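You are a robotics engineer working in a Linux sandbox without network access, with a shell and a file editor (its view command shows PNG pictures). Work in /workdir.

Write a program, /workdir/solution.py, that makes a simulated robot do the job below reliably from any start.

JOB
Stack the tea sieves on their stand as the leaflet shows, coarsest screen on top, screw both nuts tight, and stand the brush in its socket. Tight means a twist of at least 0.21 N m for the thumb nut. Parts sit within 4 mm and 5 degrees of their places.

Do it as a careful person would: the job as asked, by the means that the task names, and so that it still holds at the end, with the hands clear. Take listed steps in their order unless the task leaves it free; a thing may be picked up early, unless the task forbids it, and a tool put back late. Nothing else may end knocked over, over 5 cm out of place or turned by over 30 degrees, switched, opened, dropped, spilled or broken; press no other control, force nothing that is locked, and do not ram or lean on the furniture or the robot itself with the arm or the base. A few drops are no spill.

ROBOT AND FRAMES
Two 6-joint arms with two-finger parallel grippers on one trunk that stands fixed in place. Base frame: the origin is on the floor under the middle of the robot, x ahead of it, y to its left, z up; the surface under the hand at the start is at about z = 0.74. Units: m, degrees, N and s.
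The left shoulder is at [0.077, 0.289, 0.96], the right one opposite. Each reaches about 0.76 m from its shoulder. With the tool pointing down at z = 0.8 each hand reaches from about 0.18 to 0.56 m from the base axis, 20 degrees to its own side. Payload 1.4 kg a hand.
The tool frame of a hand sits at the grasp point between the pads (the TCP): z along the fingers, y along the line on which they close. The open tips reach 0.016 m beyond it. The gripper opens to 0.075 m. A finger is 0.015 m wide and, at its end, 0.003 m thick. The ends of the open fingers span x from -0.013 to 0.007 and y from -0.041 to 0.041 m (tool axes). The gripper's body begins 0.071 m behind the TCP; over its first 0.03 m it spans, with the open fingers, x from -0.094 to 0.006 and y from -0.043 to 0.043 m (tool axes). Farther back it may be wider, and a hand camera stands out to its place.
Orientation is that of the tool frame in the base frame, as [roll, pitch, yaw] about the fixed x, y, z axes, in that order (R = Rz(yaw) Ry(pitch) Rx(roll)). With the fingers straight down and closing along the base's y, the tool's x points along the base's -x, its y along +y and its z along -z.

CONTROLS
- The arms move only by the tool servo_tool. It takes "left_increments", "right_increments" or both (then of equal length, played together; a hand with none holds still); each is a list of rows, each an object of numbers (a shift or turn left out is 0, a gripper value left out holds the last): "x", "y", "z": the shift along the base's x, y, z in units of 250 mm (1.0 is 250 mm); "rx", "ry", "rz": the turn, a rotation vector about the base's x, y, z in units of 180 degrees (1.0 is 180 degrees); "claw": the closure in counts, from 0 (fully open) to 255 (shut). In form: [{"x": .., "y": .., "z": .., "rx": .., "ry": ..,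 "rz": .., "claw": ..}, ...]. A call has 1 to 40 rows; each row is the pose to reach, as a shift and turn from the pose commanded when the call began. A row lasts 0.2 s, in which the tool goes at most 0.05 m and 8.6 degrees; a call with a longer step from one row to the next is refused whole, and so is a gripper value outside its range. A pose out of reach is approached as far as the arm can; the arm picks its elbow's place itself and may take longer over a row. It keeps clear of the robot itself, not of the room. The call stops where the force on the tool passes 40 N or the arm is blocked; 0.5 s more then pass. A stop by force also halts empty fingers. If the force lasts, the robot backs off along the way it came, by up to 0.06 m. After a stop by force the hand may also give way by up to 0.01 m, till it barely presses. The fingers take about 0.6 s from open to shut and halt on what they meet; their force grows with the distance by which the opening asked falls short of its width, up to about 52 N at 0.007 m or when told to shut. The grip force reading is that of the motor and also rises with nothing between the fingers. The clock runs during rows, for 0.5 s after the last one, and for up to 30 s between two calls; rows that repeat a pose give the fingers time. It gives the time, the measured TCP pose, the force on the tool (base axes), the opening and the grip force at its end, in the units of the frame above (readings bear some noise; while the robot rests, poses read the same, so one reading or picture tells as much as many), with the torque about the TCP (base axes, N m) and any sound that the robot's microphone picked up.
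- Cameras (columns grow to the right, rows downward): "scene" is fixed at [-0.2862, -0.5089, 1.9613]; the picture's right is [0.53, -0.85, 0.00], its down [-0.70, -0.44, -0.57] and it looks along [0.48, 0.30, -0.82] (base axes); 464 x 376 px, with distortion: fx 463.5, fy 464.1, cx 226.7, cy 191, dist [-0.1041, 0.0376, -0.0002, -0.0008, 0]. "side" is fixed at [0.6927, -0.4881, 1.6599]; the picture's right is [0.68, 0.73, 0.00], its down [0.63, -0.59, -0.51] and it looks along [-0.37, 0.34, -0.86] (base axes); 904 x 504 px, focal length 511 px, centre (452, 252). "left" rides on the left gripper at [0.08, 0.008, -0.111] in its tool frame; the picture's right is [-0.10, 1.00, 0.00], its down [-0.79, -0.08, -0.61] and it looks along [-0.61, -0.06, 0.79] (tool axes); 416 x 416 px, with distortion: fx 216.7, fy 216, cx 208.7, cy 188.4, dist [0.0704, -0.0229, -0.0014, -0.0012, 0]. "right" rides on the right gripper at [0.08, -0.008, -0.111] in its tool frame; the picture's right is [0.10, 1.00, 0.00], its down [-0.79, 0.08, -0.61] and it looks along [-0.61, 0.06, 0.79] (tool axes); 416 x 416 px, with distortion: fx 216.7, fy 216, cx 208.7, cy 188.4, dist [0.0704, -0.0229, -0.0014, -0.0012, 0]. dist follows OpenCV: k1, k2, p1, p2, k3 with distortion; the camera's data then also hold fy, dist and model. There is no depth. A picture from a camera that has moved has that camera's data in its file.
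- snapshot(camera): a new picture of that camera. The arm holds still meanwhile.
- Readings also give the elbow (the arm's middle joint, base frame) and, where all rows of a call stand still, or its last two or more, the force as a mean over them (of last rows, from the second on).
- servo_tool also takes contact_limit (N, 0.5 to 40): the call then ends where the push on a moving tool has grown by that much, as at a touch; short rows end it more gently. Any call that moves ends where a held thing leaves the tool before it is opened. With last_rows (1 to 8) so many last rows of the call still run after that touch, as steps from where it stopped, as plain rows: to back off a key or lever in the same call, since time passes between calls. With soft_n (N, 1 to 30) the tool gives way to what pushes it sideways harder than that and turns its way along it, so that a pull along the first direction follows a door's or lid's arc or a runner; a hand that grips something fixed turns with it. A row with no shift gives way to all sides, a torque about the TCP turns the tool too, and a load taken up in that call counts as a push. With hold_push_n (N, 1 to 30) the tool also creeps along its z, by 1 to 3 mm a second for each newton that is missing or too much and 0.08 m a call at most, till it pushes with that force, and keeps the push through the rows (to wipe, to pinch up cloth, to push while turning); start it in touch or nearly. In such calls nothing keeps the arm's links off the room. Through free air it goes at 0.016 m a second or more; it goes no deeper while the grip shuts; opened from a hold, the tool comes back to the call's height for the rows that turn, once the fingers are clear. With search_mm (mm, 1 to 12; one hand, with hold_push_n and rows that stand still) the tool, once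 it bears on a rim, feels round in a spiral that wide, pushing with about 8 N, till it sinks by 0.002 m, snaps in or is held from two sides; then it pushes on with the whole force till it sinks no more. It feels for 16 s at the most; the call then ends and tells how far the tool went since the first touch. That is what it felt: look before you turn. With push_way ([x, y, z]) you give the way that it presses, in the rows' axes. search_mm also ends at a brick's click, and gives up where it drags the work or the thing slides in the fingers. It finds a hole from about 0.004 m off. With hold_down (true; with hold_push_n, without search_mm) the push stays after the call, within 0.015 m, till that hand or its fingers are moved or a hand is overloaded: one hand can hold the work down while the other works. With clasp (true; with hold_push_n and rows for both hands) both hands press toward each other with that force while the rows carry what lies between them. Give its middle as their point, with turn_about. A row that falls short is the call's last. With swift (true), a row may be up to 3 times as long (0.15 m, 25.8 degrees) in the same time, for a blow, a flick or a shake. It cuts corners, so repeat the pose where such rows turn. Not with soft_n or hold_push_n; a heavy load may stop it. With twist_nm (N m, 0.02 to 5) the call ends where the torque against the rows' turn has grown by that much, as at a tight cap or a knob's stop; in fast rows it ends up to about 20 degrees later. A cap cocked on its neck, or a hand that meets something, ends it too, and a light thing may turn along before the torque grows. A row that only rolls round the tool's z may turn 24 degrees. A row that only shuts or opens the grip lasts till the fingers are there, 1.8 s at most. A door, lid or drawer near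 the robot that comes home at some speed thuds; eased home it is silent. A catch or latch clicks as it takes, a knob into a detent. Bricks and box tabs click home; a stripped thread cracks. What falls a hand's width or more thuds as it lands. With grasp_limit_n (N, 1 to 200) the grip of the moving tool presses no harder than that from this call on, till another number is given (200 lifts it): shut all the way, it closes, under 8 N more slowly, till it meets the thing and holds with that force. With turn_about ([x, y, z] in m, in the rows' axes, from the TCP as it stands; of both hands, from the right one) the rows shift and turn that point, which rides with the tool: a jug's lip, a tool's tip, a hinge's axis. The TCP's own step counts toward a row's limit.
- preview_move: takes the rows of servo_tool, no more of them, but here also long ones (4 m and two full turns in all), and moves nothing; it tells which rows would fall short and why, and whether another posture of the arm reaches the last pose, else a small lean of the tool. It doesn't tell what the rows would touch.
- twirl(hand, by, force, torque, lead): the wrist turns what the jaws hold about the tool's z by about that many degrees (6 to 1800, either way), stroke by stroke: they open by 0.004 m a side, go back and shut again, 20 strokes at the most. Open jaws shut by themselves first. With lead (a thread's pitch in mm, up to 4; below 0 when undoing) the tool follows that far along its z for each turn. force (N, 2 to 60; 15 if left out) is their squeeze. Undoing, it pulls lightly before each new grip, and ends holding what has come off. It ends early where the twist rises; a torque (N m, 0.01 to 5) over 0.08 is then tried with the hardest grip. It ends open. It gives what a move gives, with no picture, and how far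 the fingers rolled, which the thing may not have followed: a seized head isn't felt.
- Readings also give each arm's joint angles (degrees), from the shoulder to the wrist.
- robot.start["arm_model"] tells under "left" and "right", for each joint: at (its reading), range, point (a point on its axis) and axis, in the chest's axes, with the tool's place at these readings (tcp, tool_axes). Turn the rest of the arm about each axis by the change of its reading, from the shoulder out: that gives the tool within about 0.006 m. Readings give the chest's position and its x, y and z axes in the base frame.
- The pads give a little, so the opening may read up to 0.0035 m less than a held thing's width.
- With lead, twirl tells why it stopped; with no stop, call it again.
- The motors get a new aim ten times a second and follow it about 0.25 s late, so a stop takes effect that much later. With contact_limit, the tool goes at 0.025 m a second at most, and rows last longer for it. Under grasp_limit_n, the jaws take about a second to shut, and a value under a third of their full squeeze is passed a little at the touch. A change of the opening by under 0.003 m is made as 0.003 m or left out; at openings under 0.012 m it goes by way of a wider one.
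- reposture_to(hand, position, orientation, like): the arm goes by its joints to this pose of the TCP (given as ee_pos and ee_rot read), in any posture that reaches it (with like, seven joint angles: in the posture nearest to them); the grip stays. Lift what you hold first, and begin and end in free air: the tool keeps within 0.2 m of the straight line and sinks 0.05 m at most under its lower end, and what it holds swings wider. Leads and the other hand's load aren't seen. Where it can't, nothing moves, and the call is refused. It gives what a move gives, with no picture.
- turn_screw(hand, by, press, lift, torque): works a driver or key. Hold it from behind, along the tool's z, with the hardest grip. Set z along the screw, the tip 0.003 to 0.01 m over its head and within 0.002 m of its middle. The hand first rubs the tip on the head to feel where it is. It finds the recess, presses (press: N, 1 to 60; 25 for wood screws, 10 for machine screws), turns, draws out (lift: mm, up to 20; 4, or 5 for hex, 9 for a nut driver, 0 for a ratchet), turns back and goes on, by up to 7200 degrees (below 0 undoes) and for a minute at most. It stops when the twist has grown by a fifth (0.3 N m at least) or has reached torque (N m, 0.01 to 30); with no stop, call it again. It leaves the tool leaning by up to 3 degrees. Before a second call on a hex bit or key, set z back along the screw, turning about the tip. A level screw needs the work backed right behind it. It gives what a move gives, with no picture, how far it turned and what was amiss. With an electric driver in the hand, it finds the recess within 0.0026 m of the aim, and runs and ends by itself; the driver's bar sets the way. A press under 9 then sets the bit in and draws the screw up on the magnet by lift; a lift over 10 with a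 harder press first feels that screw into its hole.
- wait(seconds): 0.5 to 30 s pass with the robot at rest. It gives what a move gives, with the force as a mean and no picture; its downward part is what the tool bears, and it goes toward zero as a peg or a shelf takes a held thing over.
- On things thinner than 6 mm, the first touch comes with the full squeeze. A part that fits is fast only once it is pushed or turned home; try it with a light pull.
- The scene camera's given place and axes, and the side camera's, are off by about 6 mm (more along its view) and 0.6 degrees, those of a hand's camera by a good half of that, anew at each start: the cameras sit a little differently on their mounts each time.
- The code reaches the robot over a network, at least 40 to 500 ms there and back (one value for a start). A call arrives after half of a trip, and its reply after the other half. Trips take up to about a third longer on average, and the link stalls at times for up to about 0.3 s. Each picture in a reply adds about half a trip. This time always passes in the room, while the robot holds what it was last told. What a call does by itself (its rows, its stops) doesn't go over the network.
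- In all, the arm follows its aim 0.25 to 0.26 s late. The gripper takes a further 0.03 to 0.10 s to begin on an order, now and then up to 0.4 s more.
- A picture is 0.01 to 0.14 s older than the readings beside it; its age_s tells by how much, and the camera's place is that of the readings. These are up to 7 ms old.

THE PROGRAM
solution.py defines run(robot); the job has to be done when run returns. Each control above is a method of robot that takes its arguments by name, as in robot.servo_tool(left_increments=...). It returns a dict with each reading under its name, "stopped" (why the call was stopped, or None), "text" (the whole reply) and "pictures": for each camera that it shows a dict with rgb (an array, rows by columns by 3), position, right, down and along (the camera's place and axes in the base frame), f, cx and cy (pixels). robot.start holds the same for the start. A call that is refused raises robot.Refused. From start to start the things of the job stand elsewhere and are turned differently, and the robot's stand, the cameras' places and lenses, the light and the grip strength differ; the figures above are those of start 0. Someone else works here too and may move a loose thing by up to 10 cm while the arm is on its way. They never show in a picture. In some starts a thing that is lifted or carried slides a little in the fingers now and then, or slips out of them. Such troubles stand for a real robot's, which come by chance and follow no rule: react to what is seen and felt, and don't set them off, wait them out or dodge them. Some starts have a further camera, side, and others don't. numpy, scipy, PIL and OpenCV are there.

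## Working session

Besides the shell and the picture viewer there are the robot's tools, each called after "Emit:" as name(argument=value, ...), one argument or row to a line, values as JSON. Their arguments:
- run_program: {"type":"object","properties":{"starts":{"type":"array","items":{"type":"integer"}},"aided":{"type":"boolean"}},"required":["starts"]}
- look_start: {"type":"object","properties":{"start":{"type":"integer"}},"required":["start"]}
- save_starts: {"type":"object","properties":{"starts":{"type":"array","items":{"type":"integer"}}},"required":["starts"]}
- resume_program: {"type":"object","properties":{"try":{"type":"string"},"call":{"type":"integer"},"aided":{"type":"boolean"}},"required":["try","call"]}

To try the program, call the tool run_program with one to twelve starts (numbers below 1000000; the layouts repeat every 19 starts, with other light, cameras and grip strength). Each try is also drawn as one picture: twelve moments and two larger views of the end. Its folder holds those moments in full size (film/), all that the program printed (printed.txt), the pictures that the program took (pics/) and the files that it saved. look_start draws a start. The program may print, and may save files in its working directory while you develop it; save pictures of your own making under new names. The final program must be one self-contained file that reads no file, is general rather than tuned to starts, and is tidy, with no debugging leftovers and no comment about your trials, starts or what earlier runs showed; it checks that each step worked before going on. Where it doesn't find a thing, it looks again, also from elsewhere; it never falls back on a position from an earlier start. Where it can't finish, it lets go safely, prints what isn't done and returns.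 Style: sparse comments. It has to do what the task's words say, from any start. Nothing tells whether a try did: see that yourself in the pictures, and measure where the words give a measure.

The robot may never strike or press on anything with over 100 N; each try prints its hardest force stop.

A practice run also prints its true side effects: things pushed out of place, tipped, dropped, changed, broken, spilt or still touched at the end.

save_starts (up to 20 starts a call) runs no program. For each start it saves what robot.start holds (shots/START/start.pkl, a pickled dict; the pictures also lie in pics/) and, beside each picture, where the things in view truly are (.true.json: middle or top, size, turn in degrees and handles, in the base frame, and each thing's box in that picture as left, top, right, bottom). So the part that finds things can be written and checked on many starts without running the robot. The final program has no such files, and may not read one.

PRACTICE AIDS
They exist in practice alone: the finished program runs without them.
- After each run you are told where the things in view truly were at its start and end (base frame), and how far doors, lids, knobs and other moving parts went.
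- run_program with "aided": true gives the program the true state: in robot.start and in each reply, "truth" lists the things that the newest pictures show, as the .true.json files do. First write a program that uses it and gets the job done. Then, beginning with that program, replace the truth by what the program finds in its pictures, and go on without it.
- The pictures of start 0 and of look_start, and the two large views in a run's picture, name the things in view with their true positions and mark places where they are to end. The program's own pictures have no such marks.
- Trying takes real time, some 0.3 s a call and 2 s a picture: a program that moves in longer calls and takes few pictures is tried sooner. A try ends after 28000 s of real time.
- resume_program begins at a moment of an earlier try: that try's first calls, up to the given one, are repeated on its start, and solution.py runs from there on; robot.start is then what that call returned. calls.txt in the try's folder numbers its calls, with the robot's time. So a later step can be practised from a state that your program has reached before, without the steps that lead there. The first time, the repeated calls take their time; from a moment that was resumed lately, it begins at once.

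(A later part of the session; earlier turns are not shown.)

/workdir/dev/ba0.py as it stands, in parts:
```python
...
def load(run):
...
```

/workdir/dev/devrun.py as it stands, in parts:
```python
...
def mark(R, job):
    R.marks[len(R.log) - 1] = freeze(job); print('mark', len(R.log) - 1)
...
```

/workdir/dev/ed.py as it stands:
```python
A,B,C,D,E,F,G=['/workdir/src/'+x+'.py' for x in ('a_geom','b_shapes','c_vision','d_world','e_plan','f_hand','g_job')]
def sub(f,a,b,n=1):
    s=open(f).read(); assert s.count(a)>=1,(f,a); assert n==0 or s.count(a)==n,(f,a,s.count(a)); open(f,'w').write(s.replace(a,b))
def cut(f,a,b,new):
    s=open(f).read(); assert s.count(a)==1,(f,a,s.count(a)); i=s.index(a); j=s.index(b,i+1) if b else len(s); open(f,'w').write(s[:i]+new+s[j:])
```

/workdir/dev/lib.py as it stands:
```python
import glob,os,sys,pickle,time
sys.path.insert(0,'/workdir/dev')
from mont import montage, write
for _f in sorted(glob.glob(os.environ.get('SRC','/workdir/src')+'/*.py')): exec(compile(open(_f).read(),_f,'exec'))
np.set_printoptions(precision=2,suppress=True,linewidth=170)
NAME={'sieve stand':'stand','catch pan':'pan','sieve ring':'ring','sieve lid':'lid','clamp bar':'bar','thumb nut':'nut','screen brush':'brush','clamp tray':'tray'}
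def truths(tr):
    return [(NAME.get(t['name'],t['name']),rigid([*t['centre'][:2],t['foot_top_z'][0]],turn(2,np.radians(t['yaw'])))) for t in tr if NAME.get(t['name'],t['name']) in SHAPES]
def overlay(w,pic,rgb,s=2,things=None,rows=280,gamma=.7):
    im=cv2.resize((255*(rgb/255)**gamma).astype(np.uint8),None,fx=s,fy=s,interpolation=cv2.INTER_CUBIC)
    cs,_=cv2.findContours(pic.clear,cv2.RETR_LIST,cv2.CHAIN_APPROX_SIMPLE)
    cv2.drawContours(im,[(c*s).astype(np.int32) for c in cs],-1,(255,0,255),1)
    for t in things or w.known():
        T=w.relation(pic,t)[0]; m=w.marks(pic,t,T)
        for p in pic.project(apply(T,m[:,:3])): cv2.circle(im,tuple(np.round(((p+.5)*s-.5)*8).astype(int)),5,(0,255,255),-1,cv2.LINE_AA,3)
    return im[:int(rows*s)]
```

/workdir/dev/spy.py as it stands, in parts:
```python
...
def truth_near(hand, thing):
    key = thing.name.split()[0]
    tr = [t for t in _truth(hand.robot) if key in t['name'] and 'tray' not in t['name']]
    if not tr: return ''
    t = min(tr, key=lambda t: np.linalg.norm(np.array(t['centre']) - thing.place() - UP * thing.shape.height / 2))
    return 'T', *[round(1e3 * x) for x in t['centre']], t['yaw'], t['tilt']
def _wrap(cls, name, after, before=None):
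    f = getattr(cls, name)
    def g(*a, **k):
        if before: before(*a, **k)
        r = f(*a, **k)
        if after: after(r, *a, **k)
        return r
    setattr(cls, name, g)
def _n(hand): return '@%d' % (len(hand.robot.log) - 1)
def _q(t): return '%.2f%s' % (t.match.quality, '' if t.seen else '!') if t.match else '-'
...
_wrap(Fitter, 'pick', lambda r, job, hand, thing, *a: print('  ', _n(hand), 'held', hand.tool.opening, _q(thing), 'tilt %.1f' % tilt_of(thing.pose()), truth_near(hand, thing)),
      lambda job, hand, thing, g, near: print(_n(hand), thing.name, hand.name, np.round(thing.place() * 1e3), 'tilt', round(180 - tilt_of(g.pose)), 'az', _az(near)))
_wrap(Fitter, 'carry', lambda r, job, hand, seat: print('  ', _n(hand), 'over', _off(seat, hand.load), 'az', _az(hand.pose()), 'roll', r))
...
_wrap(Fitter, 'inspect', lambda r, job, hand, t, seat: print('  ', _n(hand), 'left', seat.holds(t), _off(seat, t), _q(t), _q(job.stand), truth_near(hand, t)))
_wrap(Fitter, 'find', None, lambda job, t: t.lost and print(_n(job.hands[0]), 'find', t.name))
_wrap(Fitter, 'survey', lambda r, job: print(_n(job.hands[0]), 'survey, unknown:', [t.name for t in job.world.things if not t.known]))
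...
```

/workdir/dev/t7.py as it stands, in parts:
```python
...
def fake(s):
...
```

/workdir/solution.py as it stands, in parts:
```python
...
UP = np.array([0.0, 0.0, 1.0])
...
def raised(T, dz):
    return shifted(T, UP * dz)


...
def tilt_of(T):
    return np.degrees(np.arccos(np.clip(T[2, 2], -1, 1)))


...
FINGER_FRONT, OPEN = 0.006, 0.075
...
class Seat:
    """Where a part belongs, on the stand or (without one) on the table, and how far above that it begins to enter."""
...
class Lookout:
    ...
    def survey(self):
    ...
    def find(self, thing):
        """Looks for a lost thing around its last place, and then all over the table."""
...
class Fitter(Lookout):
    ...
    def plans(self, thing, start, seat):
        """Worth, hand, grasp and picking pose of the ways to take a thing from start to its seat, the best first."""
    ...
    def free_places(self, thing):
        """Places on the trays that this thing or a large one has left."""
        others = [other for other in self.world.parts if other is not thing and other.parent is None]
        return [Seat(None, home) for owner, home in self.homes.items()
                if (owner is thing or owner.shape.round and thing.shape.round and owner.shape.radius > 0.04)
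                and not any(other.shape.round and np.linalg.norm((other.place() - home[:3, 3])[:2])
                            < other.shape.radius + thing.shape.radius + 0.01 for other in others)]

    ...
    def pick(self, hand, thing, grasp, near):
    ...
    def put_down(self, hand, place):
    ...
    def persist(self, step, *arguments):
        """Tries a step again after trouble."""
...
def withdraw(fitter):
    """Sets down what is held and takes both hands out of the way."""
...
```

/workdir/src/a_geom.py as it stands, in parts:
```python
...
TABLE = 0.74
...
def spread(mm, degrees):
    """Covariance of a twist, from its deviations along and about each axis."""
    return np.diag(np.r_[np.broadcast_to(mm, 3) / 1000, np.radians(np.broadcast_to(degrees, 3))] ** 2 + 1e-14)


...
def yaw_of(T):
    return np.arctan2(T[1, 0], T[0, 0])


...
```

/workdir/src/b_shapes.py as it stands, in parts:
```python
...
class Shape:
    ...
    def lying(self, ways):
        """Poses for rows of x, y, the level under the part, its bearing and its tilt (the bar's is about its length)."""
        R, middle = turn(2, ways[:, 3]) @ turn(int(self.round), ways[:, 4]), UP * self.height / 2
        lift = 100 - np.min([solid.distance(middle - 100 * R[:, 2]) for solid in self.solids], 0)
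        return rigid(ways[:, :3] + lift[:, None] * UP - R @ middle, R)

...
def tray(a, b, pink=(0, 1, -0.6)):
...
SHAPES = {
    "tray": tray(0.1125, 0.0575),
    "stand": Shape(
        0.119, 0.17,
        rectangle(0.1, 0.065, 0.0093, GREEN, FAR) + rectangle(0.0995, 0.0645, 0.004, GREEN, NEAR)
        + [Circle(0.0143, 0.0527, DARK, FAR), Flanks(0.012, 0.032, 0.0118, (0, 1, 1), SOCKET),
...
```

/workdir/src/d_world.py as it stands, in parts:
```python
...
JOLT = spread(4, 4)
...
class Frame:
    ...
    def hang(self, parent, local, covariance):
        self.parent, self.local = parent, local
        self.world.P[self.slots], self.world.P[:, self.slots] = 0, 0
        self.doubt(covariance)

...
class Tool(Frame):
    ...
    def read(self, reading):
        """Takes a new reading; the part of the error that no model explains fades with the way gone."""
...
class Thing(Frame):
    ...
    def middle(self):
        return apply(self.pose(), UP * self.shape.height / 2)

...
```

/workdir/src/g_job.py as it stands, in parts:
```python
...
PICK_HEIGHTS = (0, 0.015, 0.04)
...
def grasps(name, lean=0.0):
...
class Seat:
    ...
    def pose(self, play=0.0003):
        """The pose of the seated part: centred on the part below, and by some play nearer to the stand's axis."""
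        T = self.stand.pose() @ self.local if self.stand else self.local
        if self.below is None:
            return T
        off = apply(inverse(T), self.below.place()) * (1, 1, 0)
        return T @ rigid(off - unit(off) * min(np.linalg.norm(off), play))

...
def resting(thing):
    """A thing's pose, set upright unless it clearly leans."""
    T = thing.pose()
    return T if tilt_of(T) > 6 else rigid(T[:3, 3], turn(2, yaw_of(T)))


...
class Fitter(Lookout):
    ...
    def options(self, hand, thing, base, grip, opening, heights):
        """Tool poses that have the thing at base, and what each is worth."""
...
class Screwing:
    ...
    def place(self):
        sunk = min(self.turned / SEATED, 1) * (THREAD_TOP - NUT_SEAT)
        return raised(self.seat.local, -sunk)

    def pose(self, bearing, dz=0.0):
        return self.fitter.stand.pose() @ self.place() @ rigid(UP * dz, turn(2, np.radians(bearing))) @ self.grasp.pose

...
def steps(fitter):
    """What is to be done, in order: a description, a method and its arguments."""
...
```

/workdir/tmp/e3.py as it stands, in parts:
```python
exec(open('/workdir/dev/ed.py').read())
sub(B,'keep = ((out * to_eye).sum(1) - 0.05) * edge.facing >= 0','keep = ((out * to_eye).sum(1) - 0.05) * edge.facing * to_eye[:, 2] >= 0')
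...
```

```bash
cd /workdir && export OMP_NUM_THREADS=1 && cat > /tmp/dbg.py <<'EOF'
exec(open('/workdir/dev/t7.py').read().split("if __name__")[0])
job,w=fake(1); todo=steps(job); seats={}
for st in todo:
    if len(st)>2: seats[st[2]]=st[3]
    else: seats[st[1].__self__.nut]=st[1].__self__.seat
thing=w.parts[-3]
for t in w.parts[1:]:
    job.homes[t]=resting(t)
    if t is thing: break
    t.shape=SHAPES[t.name]; t.hang(w.stand,seats[t].local,spread(1,1))
print(w.stand.place(),w.tray.place(),np.degrees(yaw_of(w.tray.pose())),np.degrees(yaw_of(w.stand.pose())))
for x in (.33,.35,.37,.39):
  for tilt in (0,90):
    out=[]
    for yaw in (0,45,90,135):
        T=thing.shape.lying(np.array([[x,.1,TABLE,np.radians(yaw),np.radians(tilt)]]))[0]; thing.hang(None,T,JOLT)
        for extra in (.018,.008):
            out.append(sum((job.options(h,thing,T,g.pose,g.width+extra,PICK_HEIGHTS)[1]>0).sum() for h in job.hands for g in grasps('nut',tilt)))
    print(x,tilt,out)
EOF
python /tmp/dbg.py
```

```text
[0.44 0.08 0.74] [0.28 0.09 0.74] -90.0 -93.0
0.33 0 [np.int64(44), np.int64(38), np.int64(46), np.int64(35), np.int64(44), np.int64(38), np.int64(46), np.int64(35)]
0.33 90 [np.int64(2), np.int64(2), np.int64(1), np.int64(2), np.int64(20), np.int64(25), np.int64(0), np.int64(0)]
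0.35 0 [np.int64(2), np.int64(1), np.int64(2), np.int64(2), np.int64(2), np.int64(1), np.int64(2), np.int64(2)]
0.35 90 [np.int64(4), np.int64(4), np.int64(0), np.int64(0), np.int64(3), np.int64(5), np.int64(1), np.int64(1)]
0.37 0 [np.int64(0), np.int64(0), np.int64(0), np.int64(0), np.int64(0), np.int64(0), np.int64(0), np.int64(0)]
0.37 90 [np.int64(2), np.int64(2), np.int64(0), np.int64(0), np.int64(0), np.int64(0), np.int64(0), np.int64(0)]
0.39 0 [np.int64(0), np.int64(0), np.int64(0), np.int64(0), np.int64(0), np.int64(0), np.int64(0), np.int64(0)]
0.39 90 [np.int64(0), np.int64(0), np.int64(0), np.int64(0), np.int64(0), np.int64(0), np.int64(0), np.int64(0)]
```

```bash
cd /workdir && export OMP_NUM_THREADS=1 && cat > dev/inject.py <<'EOF'


# ---- dev: drop the load on purpose during the carry
INJECT = {'on': False}
_rng = np.random.default_rng()
_carry = Fitter.carry
def carry_dropping(job, hand, seat):
    if not INJECT['on'] or seat.stand is None: return _carry(job, hand, seat)
    INJECT['on'] = False
    R = hand.robot
    def servo(**kw):
        key = hand.name + '_increments'; rows = kw[key]
        k = min(len(rows) - 1, int(_rng.choice([1, 2, 2, 3, 3, 4, 5, 6])))
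        rows = (rows + [rows[-1]] * 4)[:k + 2]; rows += [rows[-1]] * 2
        w = int(255 * (1 - (hand.grasp.width + 0.012) / OPEN))
        kw[key] = [dict(r, claw=255 if i < k else w) for i, r in enumerate(rows)] + [dict(rows[-1], claw=255)] * 4
        del R.__dict__['servo_tool']
        print('Inject', hand.load.name, 'row', k)
        hand.astray = True
        return R.servo_tool(**kw)
    R.__dict__['servo_tool'] = servo
    return _carry(job, hand, seat)
Fitter.carry = carry_dropping
EOF
cat > dev/e9.py <<'EOF'
def tip(job, thing, tilt):
    job.find(thing)
    for lift in (.015, .03, .045):
        for place in job.free_places(thing, tilt):
            place = Seat(None, raised(place.local, lift))
            for _, hand, grasp, near in job.plans(thing, resting(thing), place)[:1]:
                job.pick(hand, thing, grasp, near); job.put_down(hand, place); thing.lost = True
                return
    print('Cannot tip', tilt)
def main(R):
    np.set_printoptions(precision=1, suppress=True)
    job = Fitter(R); todo = steps(job); job.survey()
    todo = [s if len(s) > 2 else (s[0], job.install, s[1].__self__.nut, s[1].__self__.seat) for s in todo]
    del todo[-2]
    hit = {int(_rng.choice([1, 1, 3, 3, 5, 2, 4])), 10, 11} | ({8} if _rng.random() < .4 else set())
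    for k, step in enumerate(todo):
        mark(R, (job, todo[k:])); INJECT['on'] = k in hit
        try:
            if k == 9:
                job.homes[step[2]] = resting(step[2])
                job.persist(tip, job, step[2], 92)
                if _rng.random() < .5: job.persist(tip, job, step[2], 178)
                mark(R, (job, todo[k:]))
            job.persist(*step[1:])
        except Trouble as trouble:
            print('FAILED', step[2].name, trouble)
            withdraw(job)
            if k < 9: return
    print('END'); withdraw(job)
EOF
python - <<'EOF'
exec(open('dev/ed.py').read())
f='dev/spy.py'
sub(f,"_wrap(Fitter, 'find', None, lambda job, t: t.lost and print(_n(job.hands[0]), 'find', t.name))",
"""_LOST = []
_wrap(Fitter, 'find', lambda r, job, t: _LOST.pop() and print('Found', t.name, np.round(t.middle() * 1e3), 'tilt %.0f' % tilt_of(t.pose()), _q(t), *truth_near(job.hands[0], t)),
      lambda job, t: _LOST.append(t.lost) or t.lost and print(_n(job.hands[0]), 'find', t.name))
_wrap(Fitter, 'put_down', lambda r, job, hand, place: print('  ', _n(hand), 'put down', np.round(place.pose()[:3, 3] * 1e3), round(tilt_of(place.pose()))))
_wrap(World, 'recognise', lambda r, w, pic, t: r and w.stand.known and t.known and print('      recognised', t.name, np.round(t.middle() * 1e3), 'tilt %.0f' % tilt_of(t.pose()), _q(t)))""")
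sub(f,"'tilt', round(180 - tilt_of(g.pose)), 'az'","'tilt', round(np.degrees(np.arctan2(g.pose[0, 2], -g.pose[2, 2]))), 'lean %.0f' % tilt_of(thing.pose()), 'az'")
sub(f,"thing.place() - UP * thing.shape.height / 2))","thing.middle()))")
EOF
./build.sh solution.py dev/devrun.py dev/spy.py dev/inject.py dev/e9.py && python -c "import solution" && cat dev/rp.py dev/from.py && python dev/t7.py 2 5 8 15
```

```text
"""Replays a run with its own solution.py: rp.py RUN [first call] [last call] [scale] -> tmp/a.png; env CODE=file replays other code."""
import sys,os,pickle,io,contextlib
sys.path.insert(0,'/workdir/dev')
from mont import montage, write
RUN=sys.argv[1]; arg=lambda k,d: float(sys.argv[k]) if len(sys.argv)>k else d
FIRST,LAST,SCALE=int(arg(2,0)),int(arg(3,1e6)),arg(4,1.3)
_src=open(os.environ.get('CODE',f'/workdir/runs/{RUN}/solution.py')).read()
exec(compile(_src,'solution.py','exec'))
np.set_printoptions(precision=2,suppress=True,linewidth=170)
_lib=open('/workdir/dev/lib.py').read(); exec(_lib[_lib.index('NAME='):])
LOG,MARKS=pickle.load(open(f'/workdir/runs/{RUN}/log.pkl','rb'))
class End(BaseException): pass
class Replay:
    Refused=type('Refused',(Exception,),{})
    def __init__(s): s.start=LOG[0][2]; s.log=[LOG[0]]; s.marks={}
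    def __getattr__(s,name):
        def call(**kw):
            k=len(s.log)
            if k>=len(LOG) or k>LAST: raise End()
            if LOG[k][0]!=name: print('DIVERGED at',k,name,LOG[k][0]); raise End()
            s.log.append(LOG[k]); return LOG[k][2]
        return call
R=Replay(); IMS=[]; LB=[]; SNAPS=[]
_track=World.track
def track(w,pic,*a,**k):
    r=_track(w,pic,*a,**k); k=len(R.log)-1; globals()['W']=w
    if k>=FIRST and LOG[k][0]=='snapshot':
        shot=LOG[k][2]['pictures'][LOG[k][1]['camera']]
        IMS.append(overlay(w,pic,shot['rgb'],SCALE,rows=262) if not os.environ.get('RAW') else cv2.resize((255*(shot['rgb'][:262]/255)**.7).astype(np.uint8),None,fx=SCALE,fy=SCALE,interpolation=cv2.INTER_CUBIC)); LB.append(k)
        if 'HOOK' in globals(): HOOK(w,pic,k)
        if os.environ.get('V'): print(' @',k,' '.join(f'{t.name}:{t.match.quality:.2f}/{t.match.likeness:.2f}/{t.match.surprise:.0f}/{t.match.count}{"" if t.seen else "!"}' for t in w.things if t.match and t.match.count))
    return r
World.track=track
if os.environ.get('HOOK'): exec(open(os.environ['HOOK']).read())
try:
    with contextlib.redirect_stdout(io.StringIO() if os.environ.get('Q') else sys.stdout): main(R)
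except End: pass
except Trouble as e: print('Trouble',e)
if 'DONE' in globals(): DONE()
if IMS and not os.environ.get('NOPIC'): write('/workdir/tmp/a.png',montage(IMS[-int(os.environ.get('N',12)):],int(1700//(416*SCALE)),1,LB[-int(os.environ.get('N',12)):]))
"""from.py RUN MARK LAST: thaws a mark with the current src and tracks the later pictures."""
import sys
exec(open('/workdir/dev/lib.py').read()); exec(open('/workdir/dev/devrun.py').read())
class Replay: pass
IMS=[];LB=[]
for a in sys.argv[1:]:
    RUN,K,LAST=a.split(':'); K=int(K); LAST=int(LAST)
    LOG,MARKS=pickle.load(open(f'/workdir/runs/{RUN}/log.pkl','rb'))
    job=thaw(MARKS[K],Replay())
    if isinstance(job,tuple): job=job[0]
    w=job.world; w.slack=0
    for k in range(K+1,LAST+1):
        name,kw,r=LOG[k]
        if name!='snapshot':
            for h in job.hands: h.take_in(r)
            continue
        shot=r['pictures'][kw['camera']]; pic=w.picture(kw['camera'],shot); w.track(pic)
        print(RUN,'@',k,' '.join(f'{t.name}:{t.match.quality:.2f}/{t.match.likeness:.2f}/{t.match.surprise:.0f}/{t.match.count}{"" if t.seen else "!"}' for t in w.things if t.match and t.match.count))
        if k>=LAST-1: im=overlay(w,pic,shot['rgb'],1.3,rows=262)
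    IMS.append(im); LB.append(k)
write('/workdir/tmp/a.png',montage(IMS,3,1,LB))
== 2 7 s lid:RELAYl22/-35>-17 b42 r2,2
== 5 6 s screw:r47/92 | screw:r47/92
== 8 7 s lid:RELAYl22/-49>-14 b38 r2,2
== 15 6 s 
```

```bash
cd /workdir && ls && cat dev/e9.py && cat dev/inject.py
```

```text
build.sh
dev
pics
runs
shots
solution.py
src
start0
tmp
def tip(job, thing, tilt):
    job.find(thing)
    for lift in (.015, .03, .045):
        for place in job.free_places(thing, tilt):
            place = Seat(None, raised(place.local, lift))
            for _, hand, grasp, near in job.plans(thing, resting(thing), place)[:1]:
                job.pick(hand, thing, grasp, near); job.put_down(hand, place); thing.lost = True
                return
    print('Cannot tip', tilt)
def main(R):
    np.set_printoptions(precision=1, suppress=True)
    job = Fitter(R); todo = steps(job); job.survey()
    todo = [s if len(s) > 2 else (s[0], job.install, s[1].__self__.nut, s[1].__self__.seat) for s in todo]
    del todo[-2]
    hit = {int(_rng.choice([1, 1, 3, 3, 5, 2, 4])), 10, 11} | ({8} if _rng.random() < .4 else set())
    for k, step in enumerate(todo):
        mark(R, (job, todo[k:])); INJECT['on'] = k in hit
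        try:
            if k == 9:
                job.homes[step[2]] = resting(step[2])
                job.persist(tip, job, step[2], 92)
                if _rng.random() < .5: job.persist(tip, job, step[2], 178)
                mark(R, (job, todo[k:]))
            job.persist(*step[1:])
        except Trouble as trouble:
            print('FAILED', step[2].name, trouble)
            withdraw(job)
            if k < 9: return
    print('END'); withdraw(job)


# ---- dev: drop the load on purpose during the carry
INJECT = {'on': False}
_rng = np.random.default_rng()
_carry = Fitter.carry
def carry_dropping(job, hand, seat):
    if not INJECT['on'] or seat.stand is None: return _carry(job, hand, seat)
    INJECT['on'] = False
    R = hand.robot
    def servo(**kw):
        key = hand.name + '_increments'; rows = kw[key]
        k = min(len(rows) - 1, int(_rng.choice([1, 2, 2, 3, 3, 4, 5, 6])))
        rows = (rows + [rows[-1]] * 4)[:k + 2]; rows += [rows[-1]] * 2
        w = int(255 * (1 - (hand.grasp.width + 0.012) / OPEN))
        kw[key] = [dict(r, claw=255 if i < k else w) for i, r in enumerate(rows)] + [dict(rows[-1], claw=255)] * 4
        del R.__dict__['servo_tool']
        print('Inject', hand.load.name, 'row', k)
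        hand.astray = True
        return R.servo_tool(**kw)
    R.__dict__['servo_tool'] = servo
    return _carry(job, hand, seat)
Fitter.carry = carry_dropping
```

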